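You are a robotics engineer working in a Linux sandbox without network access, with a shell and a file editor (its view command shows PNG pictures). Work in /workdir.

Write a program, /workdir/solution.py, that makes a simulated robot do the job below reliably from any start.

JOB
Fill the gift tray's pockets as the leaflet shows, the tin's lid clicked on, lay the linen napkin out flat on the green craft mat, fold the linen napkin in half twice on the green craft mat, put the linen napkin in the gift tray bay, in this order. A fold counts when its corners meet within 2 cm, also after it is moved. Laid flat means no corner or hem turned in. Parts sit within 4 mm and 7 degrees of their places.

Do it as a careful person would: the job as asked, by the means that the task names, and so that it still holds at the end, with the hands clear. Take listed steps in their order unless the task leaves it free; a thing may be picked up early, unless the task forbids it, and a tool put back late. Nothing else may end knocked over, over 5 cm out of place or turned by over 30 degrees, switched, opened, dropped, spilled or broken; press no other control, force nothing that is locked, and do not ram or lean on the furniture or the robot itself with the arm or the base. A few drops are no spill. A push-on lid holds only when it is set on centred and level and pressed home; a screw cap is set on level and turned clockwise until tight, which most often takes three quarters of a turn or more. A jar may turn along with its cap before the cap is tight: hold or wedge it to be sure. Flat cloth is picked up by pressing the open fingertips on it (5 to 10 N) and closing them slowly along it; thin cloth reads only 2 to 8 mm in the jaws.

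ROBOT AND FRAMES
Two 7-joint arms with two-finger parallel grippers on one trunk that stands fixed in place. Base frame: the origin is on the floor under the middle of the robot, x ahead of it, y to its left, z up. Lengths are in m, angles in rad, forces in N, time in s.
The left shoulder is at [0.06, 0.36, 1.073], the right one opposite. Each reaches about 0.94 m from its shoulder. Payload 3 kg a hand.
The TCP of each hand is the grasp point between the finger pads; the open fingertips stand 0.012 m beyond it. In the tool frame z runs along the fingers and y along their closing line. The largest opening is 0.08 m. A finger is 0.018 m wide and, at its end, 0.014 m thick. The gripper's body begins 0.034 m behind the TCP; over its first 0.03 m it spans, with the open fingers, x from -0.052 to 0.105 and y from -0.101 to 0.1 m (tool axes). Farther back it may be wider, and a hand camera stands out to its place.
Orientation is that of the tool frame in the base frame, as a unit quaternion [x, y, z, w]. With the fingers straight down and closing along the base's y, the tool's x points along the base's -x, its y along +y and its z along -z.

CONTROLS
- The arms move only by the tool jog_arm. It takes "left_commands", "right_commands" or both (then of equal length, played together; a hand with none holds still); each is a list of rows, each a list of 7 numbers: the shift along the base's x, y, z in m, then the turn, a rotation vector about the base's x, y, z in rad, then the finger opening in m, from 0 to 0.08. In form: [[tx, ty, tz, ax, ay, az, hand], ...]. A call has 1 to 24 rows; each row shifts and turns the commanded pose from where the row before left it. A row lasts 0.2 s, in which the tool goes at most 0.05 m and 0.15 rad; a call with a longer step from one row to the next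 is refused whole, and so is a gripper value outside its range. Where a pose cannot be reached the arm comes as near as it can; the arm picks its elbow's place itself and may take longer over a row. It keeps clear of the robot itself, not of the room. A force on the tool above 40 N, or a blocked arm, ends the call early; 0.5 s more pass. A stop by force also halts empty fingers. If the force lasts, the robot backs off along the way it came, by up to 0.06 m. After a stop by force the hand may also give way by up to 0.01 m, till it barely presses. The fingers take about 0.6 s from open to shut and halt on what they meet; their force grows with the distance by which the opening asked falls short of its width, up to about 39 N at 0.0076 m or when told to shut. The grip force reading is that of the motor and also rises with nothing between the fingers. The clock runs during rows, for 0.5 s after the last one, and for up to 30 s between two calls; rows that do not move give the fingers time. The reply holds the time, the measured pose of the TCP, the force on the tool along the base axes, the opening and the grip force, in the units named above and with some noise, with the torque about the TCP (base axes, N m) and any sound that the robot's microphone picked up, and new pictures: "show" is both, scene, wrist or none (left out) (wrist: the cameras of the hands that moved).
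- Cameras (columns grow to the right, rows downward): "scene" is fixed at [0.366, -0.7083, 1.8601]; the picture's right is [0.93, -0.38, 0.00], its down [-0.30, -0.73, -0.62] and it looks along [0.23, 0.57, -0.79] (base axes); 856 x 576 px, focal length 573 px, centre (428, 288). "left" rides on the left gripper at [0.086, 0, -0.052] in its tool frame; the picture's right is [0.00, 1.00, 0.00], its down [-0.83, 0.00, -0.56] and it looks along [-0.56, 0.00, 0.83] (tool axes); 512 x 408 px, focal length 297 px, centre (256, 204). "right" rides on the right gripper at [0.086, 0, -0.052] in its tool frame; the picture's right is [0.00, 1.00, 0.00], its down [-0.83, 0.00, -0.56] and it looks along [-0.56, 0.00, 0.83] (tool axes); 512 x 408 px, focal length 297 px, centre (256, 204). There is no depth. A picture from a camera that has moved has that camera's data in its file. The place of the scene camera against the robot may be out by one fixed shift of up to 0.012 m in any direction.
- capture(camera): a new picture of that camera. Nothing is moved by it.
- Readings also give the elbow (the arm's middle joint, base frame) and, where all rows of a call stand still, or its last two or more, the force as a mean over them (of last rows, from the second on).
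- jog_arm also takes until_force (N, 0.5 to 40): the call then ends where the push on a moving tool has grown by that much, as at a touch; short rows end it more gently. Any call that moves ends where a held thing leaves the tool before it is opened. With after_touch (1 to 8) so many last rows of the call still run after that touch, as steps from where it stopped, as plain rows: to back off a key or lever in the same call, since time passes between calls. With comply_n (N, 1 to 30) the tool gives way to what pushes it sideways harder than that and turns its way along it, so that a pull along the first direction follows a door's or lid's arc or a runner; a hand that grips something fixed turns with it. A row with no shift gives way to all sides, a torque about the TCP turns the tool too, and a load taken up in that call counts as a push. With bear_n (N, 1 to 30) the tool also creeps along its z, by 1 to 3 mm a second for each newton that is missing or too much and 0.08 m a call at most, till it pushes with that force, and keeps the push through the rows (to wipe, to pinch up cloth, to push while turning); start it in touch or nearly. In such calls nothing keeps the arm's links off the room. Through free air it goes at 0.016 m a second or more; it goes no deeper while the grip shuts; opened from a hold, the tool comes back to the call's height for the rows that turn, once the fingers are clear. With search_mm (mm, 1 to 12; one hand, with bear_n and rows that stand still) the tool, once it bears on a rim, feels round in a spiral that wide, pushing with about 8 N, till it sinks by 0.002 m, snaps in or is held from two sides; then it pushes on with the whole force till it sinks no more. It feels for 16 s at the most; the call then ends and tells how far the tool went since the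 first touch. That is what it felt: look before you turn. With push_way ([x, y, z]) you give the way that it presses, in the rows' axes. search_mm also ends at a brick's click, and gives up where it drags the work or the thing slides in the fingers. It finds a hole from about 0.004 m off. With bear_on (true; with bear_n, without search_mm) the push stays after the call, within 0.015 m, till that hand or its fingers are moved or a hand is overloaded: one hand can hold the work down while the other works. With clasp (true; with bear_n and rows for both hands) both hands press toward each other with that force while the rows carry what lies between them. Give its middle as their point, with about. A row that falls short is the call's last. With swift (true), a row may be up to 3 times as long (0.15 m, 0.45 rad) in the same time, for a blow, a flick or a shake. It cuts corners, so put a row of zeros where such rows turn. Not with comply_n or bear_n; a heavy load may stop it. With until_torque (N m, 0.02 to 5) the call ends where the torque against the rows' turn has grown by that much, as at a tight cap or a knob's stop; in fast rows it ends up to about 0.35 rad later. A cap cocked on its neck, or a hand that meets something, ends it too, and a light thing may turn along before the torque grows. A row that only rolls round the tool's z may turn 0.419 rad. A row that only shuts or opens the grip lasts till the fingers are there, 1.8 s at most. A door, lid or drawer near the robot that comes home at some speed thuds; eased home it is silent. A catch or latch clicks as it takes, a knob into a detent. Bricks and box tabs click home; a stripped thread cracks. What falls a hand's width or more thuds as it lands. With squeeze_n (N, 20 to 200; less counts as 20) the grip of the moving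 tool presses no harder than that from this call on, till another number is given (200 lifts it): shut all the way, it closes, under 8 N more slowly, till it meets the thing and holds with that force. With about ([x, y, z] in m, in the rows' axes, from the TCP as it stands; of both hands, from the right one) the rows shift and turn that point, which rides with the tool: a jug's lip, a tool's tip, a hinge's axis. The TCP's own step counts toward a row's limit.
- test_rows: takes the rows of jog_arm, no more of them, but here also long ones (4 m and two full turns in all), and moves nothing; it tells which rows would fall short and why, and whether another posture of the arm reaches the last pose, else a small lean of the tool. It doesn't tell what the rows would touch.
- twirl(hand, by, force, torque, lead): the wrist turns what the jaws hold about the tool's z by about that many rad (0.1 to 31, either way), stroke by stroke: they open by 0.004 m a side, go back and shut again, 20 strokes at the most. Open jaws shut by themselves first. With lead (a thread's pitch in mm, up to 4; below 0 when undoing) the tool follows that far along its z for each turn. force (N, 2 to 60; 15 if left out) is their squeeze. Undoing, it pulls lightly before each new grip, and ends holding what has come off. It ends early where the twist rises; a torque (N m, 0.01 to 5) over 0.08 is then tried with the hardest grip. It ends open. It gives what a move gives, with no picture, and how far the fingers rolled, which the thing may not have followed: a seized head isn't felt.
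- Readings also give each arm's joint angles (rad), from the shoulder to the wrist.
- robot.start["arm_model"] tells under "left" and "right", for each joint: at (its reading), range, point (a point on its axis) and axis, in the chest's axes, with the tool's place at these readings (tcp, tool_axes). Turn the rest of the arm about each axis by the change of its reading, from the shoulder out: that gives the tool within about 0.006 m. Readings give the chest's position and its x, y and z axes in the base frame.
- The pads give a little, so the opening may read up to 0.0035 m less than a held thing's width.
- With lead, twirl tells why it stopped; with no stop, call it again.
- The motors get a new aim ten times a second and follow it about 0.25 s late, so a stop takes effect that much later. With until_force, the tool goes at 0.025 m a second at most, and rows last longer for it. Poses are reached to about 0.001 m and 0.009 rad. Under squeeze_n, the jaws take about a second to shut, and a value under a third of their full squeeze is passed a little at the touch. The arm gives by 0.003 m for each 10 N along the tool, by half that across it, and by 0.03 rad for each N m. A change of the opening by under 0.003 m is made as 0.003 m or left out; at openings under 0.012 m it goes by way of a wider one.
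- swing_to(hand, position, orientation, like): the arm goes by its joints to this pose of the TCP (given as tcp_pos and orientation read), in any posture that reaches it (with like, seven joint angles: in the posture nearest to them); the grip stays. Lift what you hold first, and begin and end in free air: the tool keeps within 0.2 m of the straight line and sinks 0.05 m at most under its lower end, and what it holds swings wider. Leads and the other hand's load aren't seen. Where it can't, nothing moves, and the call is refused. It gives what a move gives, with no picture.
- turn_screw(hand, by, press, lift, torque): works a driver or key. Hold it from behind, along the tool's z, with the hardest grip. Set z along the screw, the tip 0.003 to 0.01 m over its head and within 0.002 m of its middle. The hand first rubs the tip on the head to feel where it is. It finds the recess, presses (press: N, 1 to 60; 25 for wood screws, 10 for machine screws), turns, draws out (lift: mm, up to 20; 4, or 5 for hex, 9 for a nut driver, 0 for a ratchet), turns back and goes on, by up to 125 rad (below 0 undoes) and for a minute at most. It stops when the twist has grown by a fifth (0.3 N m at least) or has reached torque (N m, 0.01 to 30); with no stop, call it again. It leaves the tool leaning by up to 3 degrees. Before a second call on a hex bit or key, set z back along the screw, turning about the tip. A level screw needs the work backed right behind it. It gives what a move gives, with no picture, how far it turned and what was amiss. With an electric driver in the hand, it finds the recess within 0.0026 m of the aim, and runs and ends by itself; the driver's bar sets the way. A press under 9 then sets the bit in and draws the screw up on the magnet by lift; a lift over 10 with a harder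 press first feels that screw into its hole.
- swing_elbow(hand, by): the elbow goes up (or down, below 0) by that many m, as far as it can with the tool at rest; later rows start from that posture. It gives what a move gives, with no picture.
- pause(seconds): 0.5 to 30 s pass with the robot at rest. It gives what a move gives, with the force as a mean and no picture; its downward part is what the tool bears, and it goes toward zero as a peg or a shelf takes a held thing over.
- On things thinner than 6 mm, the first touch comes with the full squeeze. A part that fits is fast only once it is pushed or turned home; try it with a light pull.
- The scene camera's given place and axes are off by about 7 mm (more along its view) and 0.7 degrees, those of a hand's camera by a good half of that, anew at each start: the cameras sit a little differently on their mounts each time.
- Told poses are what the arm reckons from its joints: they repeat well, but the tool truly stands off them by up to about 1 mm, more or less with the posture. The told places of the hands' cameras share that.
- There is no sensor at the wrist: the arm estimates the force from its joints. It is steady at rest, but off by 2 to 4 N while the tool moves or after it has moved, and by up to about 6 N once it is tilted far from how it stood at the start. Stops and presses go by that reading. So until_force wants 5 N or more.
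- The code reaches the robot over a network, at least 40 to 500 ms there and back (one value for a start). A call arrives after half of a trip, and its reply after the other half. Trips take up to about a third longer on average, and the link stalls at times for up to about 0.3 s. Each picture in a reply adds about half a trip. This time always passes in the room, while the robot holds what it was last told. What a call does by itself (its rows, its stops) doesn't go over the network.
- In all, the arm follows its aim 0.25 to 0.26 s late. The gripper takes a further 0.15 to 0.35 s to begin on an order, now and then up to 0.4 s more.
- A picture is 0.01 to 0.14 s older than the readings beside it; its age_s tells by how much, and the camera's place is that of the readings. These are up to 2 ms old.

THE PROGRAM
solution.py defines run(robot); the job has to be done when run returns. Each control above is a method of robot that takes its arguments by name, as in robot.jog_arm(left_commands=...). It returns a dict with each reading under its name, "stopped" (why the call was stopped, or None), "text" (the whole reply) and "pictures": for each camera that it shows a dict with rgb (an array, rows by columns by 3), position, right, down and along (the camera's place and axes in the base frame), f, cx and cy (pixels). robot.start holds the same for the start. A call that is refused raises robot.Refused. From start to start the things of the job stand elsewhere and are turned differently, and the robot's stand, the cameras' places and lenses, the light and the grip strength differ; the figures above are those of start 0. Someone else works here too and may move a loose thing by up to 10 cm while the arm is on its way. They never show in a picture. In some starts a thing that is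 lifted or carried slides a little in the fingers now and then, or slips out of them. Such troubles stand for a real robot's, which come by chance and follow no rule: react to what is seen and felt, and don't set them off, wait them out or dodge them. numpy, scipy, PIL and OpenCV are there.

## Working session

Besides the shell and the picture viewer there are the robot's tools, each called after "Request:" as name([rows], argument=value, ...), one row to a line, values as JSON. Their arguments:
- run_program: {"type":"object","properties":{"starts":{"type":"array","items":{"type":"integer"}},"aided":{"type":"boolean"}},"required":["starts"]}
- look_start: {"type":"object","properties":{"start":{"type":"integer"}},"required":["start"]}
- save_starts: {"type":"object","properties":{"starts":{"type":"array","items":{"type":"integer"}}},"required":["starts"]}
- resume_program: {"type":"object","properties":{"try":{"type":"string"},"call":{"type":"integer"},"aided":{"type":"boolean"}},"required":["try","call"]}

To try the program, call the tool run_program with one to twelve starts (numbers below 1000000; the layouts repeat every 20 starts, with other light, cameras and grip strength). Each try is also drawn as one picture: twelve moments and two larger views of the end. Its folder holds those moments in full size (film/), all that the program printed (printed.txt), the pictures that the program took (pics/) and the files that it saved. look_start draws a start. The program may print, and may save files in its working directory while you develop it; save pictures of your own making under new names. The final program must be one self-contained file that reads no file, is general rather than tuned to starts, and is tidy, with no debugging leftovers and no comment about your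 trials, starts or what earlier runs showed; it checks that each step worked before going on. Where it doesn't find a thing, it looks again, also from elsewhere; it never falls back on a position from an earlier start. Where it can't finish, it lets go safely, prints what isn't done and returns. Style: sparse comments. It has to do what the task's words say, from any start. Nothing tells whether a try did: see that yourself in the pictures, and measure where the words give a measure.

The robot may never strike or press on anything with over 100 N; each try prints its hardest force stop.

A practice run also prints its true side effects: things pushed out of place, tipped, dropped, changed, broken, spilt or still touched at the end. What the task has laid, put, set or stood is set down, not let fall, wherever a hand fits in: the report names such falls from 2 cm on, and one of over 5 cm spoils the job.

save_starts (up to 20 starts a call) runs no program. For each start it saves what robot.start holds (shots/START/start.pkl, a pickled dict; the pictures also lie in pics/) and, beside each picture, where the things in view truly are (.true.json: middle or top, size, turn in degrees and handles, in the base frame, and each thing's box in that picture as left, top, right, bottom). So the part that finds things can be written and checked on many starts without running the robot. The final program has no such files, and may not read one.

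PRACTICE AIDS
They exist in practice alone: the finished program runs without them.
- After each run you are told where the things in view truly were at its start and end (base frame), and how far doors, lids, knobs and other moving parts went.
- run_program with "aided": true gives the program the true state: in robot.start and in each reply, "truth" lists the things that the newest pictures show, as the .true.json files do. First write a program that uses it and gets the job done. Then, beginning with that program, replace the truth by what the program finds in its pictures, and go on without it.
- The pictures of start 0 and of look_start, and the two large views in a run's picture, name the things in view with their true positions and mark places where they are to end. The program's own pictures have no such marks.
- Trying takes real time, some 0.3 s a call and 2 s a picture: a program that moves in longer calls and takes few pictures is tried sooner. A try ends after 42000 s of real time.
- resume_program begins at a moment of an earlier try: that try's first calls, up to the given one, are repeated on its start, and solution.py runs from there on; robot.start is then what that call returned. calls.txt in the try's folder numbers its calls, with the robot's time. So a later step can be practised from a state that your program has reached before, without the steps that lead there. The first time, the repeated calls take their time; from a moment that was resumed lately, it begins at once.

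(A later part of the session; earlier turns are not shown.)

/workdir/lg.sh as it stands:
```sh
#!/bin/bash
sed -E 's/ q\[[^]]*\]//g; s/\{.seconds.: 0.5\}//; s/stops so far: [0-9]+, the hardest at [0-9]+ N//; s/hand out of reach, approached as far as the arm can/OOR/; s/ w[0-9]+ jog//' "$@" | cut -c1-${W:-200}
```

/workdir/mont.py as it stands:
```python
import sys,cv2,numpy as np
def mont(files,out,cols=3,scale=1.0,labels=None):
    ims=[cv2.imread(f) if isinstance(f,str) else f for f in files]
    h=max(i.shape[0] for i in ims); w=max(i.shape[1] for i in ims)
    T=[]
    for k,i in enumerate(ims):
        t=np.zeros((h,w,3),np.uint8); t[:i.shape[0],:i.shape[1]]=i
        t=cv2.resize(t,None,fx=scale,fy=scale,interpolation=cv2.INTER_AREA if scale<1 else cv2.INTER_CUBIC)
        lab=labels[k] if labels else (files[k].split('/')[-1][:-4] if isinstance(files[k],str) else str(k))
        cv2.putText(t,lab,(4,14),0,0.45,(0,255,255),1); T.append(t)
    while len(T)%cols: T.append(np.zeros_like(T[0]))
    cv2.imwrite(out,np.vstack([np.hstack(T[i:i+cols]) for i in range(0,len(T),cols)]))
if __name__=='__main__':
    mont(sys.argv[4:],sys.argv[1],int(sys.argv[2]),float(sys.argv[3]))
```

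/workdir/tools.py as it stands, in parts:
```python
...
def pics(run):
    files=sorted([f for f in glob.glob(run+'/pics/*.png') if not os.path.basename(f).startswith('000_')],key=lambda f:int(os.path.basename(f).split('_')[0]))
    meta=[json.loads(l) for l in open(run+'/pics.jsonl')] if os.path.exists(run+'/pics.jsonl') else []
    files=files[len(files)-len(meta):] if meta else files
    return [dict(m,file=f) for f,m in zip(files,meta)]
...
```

```bash
cd /workdir; for s in 8 5 14 6 10 4; do echo "== $s"; grep "flat?" runs/037_start$s/log.txt | tail -n 1 | cut -c1-200; awk '/flat\?/{l=prev2} {prev2=prev; prev=$0} END{print l}' runs/037_start$s/log.txt;  sed -n '/## F1/,/## R$/p' runs/037_start$s/log.txt | W=190 ./lg.sh | grep -E "pic left|squeeze|QUAD"; done
```

```text
== 8
flat? [0.3366 0.3271 0.3348 0.3304] skew 0.0051 dent 0.0075 blunt 0.0089 area 0.983 [-0.0005  0.0077  0.3265 -0.001   0.3342  0.3338  0.004   0.3443]
112 pic left [[0.763, 0.074, 0.743], [0.77, 0.41, 0.743], [0.436, 0.419, 0.743], [0.427, 0.092, 0.743]] 0.99 0.748
116 t230.2 {'squeeze_n': 200} L [0.6049, 0.3977, 0.7555] F[0.9, -0.5, 4.0] g0.0023 6.2N R [0.5987, 0.0945, 0.7554] F[0.1, -0.8, 2.9] g0.0023 4.7N
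118 pic left [[0.733, 0.07, 0.743], [0.755, 0.405, 0.743], [0.48, 0.438, 0.743], [0.437, 0.11, 0.743]] 0.86 0.76
121 pic left [[0.71, 0.079, 0.776], [0.699, 0.411, 0.756], [0.702, 0.437, 0.768], [0.682, 0.11, 0.743]] 0.09 0.926
123 pic left [[0.638, 0.077, 0.743], [0.657, 0.414, 0.743], [0.637, 0.444, 0.743], [0.669, 0.112, 0.743]] 0.51 0.765
128 pic left [[0.635, 0.076, 0.743], [0.656, 0.412, 0.743], [0.638, 0.442, 0.743], [0.667, 0.111, 0.743]] 0.53 0.759
QUAD o1 [0.3372 0.1694 0.3648 0.1619] flaws [0.0239 0.0283] area 0.510 [0.573  0.2576]
== 5
flat? [0.3314 0.335  0.3324 0.3301] skew 0.0107 dent 0.0026 blunt 0.0033 area 0.983 [ 0.0025  0.0046  0.3374 -0.0027  0.3342  0.3297  0.0041  0.336 ]
299 pic left [[0.337, 0.459, 0.743], [0.667, 0.455, 0.743], [0.672, 0.12, 0.743], [0.336, 0.128, 0.744]] 0.98 0.751
303 t538.2 {'squeeze_n': 200} L [0.5041, 0.4403, 0.7559] F[-0.6, -0.7, 6.2] g0.0022 37.8N R [0.5044, 0.1403, 0.7558] F[0.3, 1.3, 4.1] g0.0019 38.2N 
305 pic left [[0.357, 0.461, 0.743], [0.637, 0.46, 0.743], [0.652, 0.124, 0.743], [0.361, 0.125, 0.744]] 0.87 0.765
308 pic left [[0.573, 0.465, 0.776], [0.637, 0.475, 0.778], [0.647, 0.141, 0.755], [0.63, 0.138, 0.759]] 0.14 0.924
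310 pic left [[0.535, 0.477, 0.743], [0.581, 0.478, 0.743], [0.602, 0.142, 0.743], [0.597, 0.149, 0.743]] 0.46 0.768
315 pic left [[0.532, 0.478, 0.743], [0.579, 0.479, 0.743], [0.599, 0.143, 0.743], [0.595, 0.15, 0.743]] 0.48 0.772
QUAD o1 [0.3229 0.1752 0.3363 0.1443] flaws [0.0094 0.006 ] area 0.467 [0.5146 0.3062]
== 14
flat? [0.3314 0.333  0.3314 0.3314] skew 0.0080 dent 0.0043 blunt 0.0058 area 0.979 [ 0.0021  0.0029  0.3351 -0.001   0.3324  0.3304  0.0011  0.3342]
128 pic left [[0.668, 0.12, 0.743], [0.336, 0.129, 0.743], [0.334, 0.453, 0.743], [0.667, 0.456, 0.745]] 0.99 0.753
132 t236.3 {'squeeze_n': 200} L [0.5033, 0.4393, 0.756] F[0.2, -1.8, 4.8] g0.002 27.6N R [0.5048, 0.1401, 0.7556] F[0.5, 0.2, 4.2] g0.0027 7.9N
134 pic left [[0.636, 0.113, 0.743], [0.391, 0.122, 0.743], [0.359, 0.451, 0.743], [0.648, 0.449, 0.745]] 0.82 0.767
137 pic left [[0.647, 0.125, 0.776], [0.615, 0.153, 0.785], [0.629, 0.454, 0.759], [0.637, 0.459, 0.756]] 0.1 0.929
139 pic left [[0.581, 0.125, 0.743], [0.556, 0.156, 0.743], [0.591, 0.455, 0.743], [0.601, 0.46, 0.746]] 0.46 0.772
144 pic left [[0.566, 0.122, 0.743], [0.554, 0.157, 0.744], [0.591, 0.454, 0.743], [0.599, 0.456, 0.746]] 0.5 0.763
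QUAD o1 [0.3309 0.1584 0.3308 0.1694] flaws [0.0048 0.0041] area 0.482 [0.5036 0.2976]
== 6
flat? [0.3357 0.3274 0.332  0.3315] skew 0.0118 dent 0.0086 blunt 0.0101 area 0.980 [-0.0037  0.01    0.3234 -0.005   0.3341  0.3268  0.0032  0.3457]
104 pic left [[0.673, 0.067, 0.743], [0.338, 0.096, 0.743], [0.353, 0.416, 0.743], [0.683, 0.403, 0.745]] 0.99 0.752
108 t193.3 {'squeeze_n': 200} L [0.5194, 0.3925, 0.7554] F[-0.8, -2.0, 9.0] g0.0021 27.1N R [0.5117, 0.0899, 0.7557] F[1.4, 1.2, 8.3] g0.0021 26.9N
110 pic left [[0.645, 0.064, 0.743], [0.35, 0.098, 0.743], [0.378, 0.423, 0.743], [0.663, 0.4, 0.745]] 0.88 0.759
113 pic left [[0.643, 0.075, 0.774], [0.632, 0.104, 0.743], [0.636, 0.428, 0.759], [0.647, 0.41, 0.758]] 0.08 0.924
115 pic left [[0.583, 0.076, 0.743], [0.614, 0.105, 0.743], [0.593, 0.431, 0.743], [0.6, 0.412, 0.747]] 0.5 0.763
120 pic left [[0.583, 0.076, 0.743], [0.614, 0.105, 0.743], [0.593, 0.431, 0.743], [0.6, 0.412, 0.747]] 0.52 0.759
QUAD o1 [0.3379 0.1678 0.3516 0.1663] flaws [0.0214 0.0265] area 0.511 [0.5201 0.2523]
== 10
flat? [0.3297 0.3336 0.3359 0.3321] skew 0.0093 dent 0.0032 blunt 0.0051 area 0.988 [ 0.003   0.0024  0.3366 -0.0049  0.3334  0.331   0.0013  0.3321]
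184 pic left [[0.671, 0.219, 0.743], [0.335, 0.225, 0.743], [0.336, 0.559, 0.743], [0.669, 0.557, 0.743]] 0.99 0.749
188 t334.1 {'squeeze_n': 200} L [0.5043, 0.5407, 0.7557] F[0.4, -1.3, 3.7] g0.0023 23.2N R [0.5064, 0.2411, 0.7563] F[1.6, 1.5, 4.9] g0.0049 4.3N
190 pic left [[0.642, 0.22, 0.743], [0.398, 0.222, 0.746], [0.361, 0.556, 0.743], [0.641, 0.558, 0.743]] 0.8 0.771
193 pic left [[0.649, 0.242, 0.76], [0.646, 0.245, 0.777], [0.629, 0.563, 0.758], [0.633, 0.578, 0.774]] 0.09 0.925
195 pic left [[0.582, 0.234, 0.743], [0.572, 0.232, 0.743], [0.594, 0.561, 0.743], [0.585, 0.573, 0.744]] 0.44 0.771
201 pic left [[0.583, 0.233, 0.743], [0.565, 0.227, 0.743], [0.591, 0.561, 0.743], [0.582, 0.571, 0.744]] 0.49 0.761
QUAD o1 [0.3189 0.1623 0.3442 0.1689] flaws [0.0073 0.0093] area 0.486 [0.5066 0.401 ]
== 4
flat? [0.3246 0.3236 0.3331 0.3326] skew -0.0067 dent 0.0058 blunt 0.0018 area 0.965 [ 0.0015  0.002   0.3251 -0.0013  0.3334  0.3317  0.0008  0.3266]
187 pic left [[0.376, 0.028, 0.743], [0.712, 0.02, 0.743], [0.716, 0.355, 0.748], [0.385, 0.356, 0.743]] 0.98 0.752
191 t329.2 {'squeeze_n': 200} L [0.5517, 0.3369, 0.7553] F[0.8, -1.2, 3.8] g0.002 22.9N R [0.548, 0.0412, 0.7561] F[1.1, -0.4, 5.0] g0.002 22.6N
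193 pic left [[0.402, 0.024, 0.743], [0.693, 0.02, 0.743], [0.695, 0.356, 0.748], [0.412, 0.358, 0.743]] 0.86 0.766
196 pic left [[0.63, 0.041, 0.757], [0.646, 0.037, 0.758], [0.656, 0.37, 0.759], [0.647, 0.368, 0.76]] 0.09 0.926
198 pic left [[0.601, 0.04, 0.743], [0.603, 0.036, 0.743], [0.603, 0.372, 0.75], [0.599, 0.372, 0.744]] 0.5 0.765
203 pic left [[0.599, 0.04, 0.743], [0.601, 0.036, 0.743], [0.6, 0.371, 0.749], [0.597, 0.371, 0.744]] 0.49 0.757
QUAD o1 [0.3303 0.1637 0.3365 0.1678] flaws [0.0047 0.0033] area 0.493 [0.5209 0.2042]
```

```bash
cd /workdir; python3 - <<'E'
from tools import *
F=[];L=[]
for s in (8,5,14,6):
    ps=pics(f'runs/037_start{s}'); i=[j for j,p in enumerate(ps) if p['tag']=='F1'][0]
    for p in ps[i-1:i+5]:
        F.append(p['file']);L.append(f"{s} {p['tag']} #{p['call']}{p['cam'][0]}")
mont(F,'v/a.png',6,0.62,L)
E
```

```text
(no output)
```

View /workdir/v/a.png

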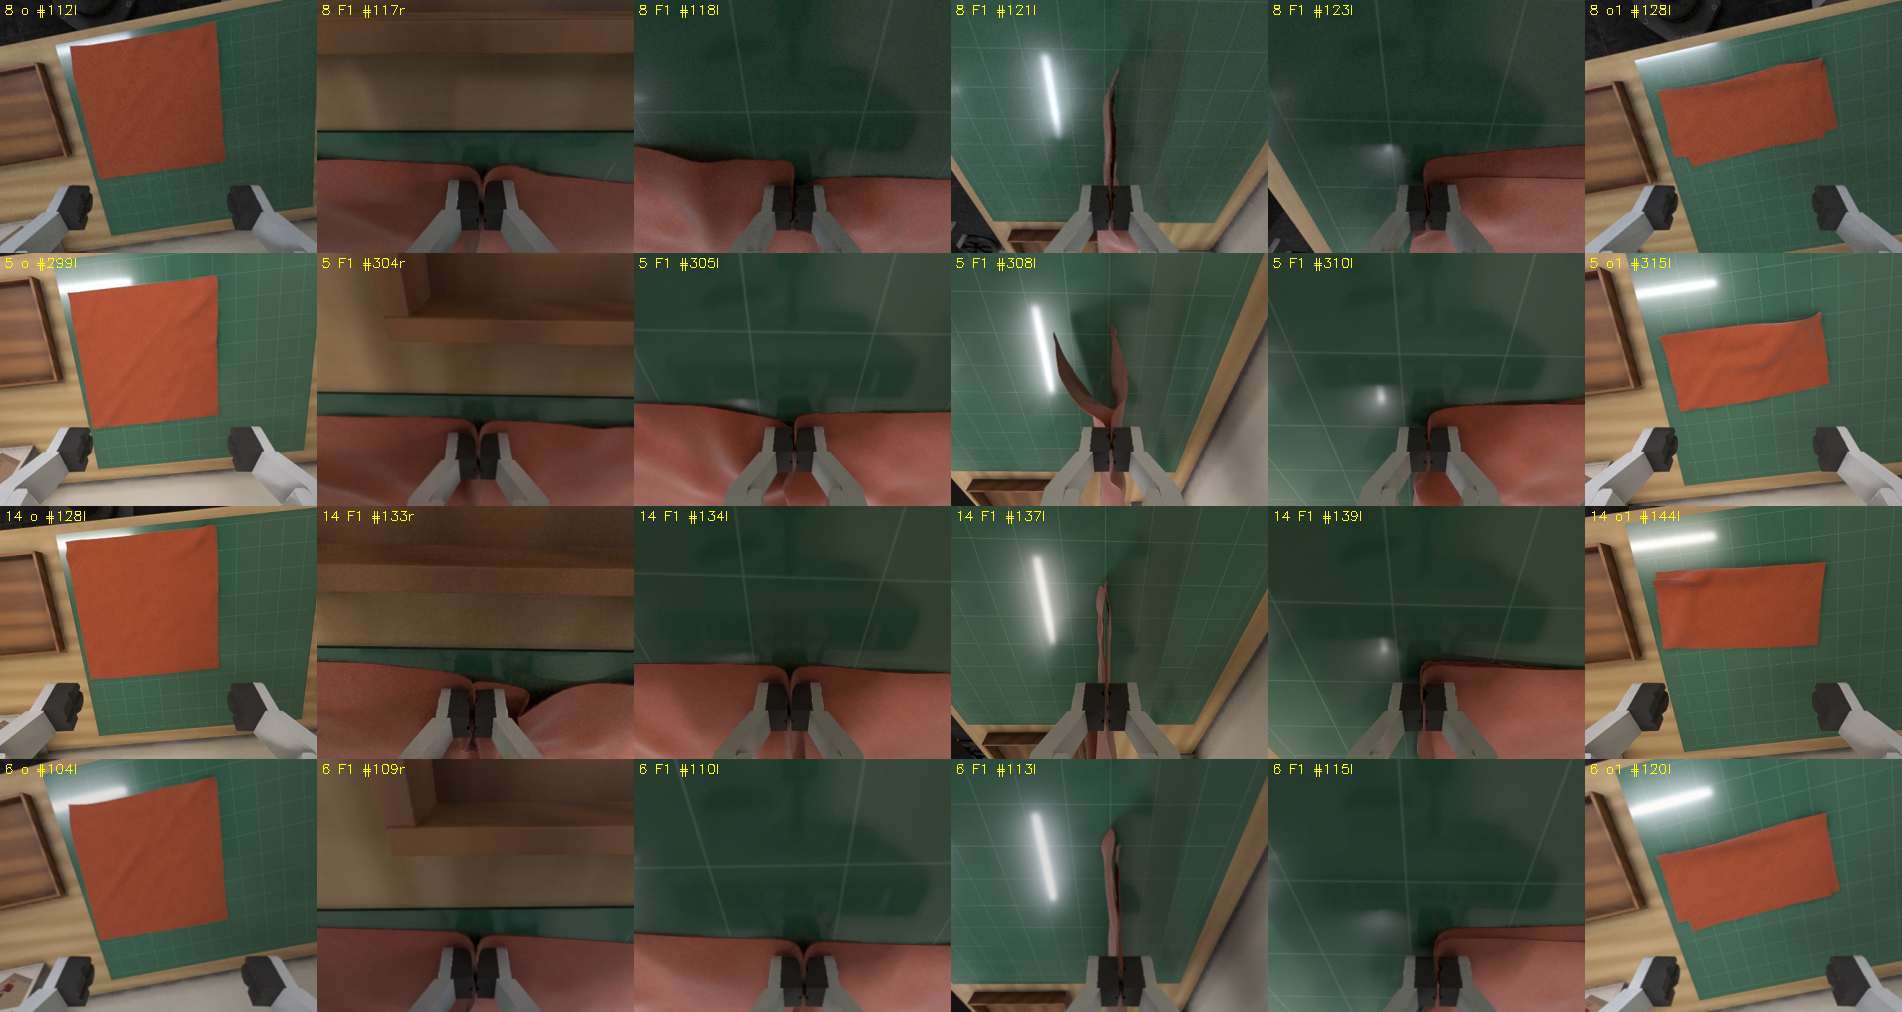

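```bash
cd /workdir; ls; wc -l src/*.py; cat b.sh; cat lg.sh; nproc
```

```text
__pycache__
an1.py
an2.py
an3.py
an4.py
an5.py
b.sh
kin.py
lg.sh
mock.py
mockdir
mont.py
pics
runs
shots
solution.py
src
start0
t_col.py
t_col2.py
t_cone.py
t_dbg.py
t_dim.py
t_dim2.py
t_flap.py
t_geo.py
t_kin.py
t_m.py
t_out.py
t_p.py
t_see.py
t_tip.py
tools.py
v
   532 src/cloth.py
   291 src/cloth_old.py
   383 src/cloth_v2.py
   436 src/cloth_v3.py
   471 src/cloth_v4.py
   478 src/cloth_v5.py
   515 src/cloth_v6.py
   283 src/core.py
    49 src/dbg.py
   112 src/see_air.py
   116 src/see_cloth.py
   147 src/see_cloth_v4.py
   198 src/see_tray.py
   321 src/tray.py
    46 src/x0.py
    23 src/x1.py
    64 src/x10.py
    25 src/x11.py
    23 src/x12.py
    51 src/x13.py
    13 src/x14.py
    21 src/x15.py
    16 src/x16.py
    70 src/x17.py
    30 src/x18.py
    12 src/x19.py
    49 src/x2.py
     4 src/x20.py
    77 src/x21.py
     6 src/x22.py
     6 src/x23.py
    30 src/x24.py
   105 src/x3.py
    34 src/x4.py
    25 src/x5.py
     7 src/x6.py
    57 src/x7.py
    44 src/x8.py
    37 src/x9.py
    52 src/xc.py
    61 src/xlib.py
    92 src/xlib2.py
    66 src/xlib3.py
  5478 total
#!/bin/bash
cd /workdir/src; cat core.py see_cloth.py see_air.py see_tray.py tray.py cloth.py dbg.py xlib3.py $1.py > ../solution.py; python3 -m py_compile ../solution.py
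#!/bin/bash
sed -E 's/ q\[[^]]*\]//g; s/\{.seconds.: 0.5\}//; s/stops so far: [0-9]+, the hardest at [0-9]+ N//; s/hand out of reach, approached as far as the arm can/OOR/; s/ w[0-9]+ jog//' "$@" | cut -c1-${W:-200}
2
```

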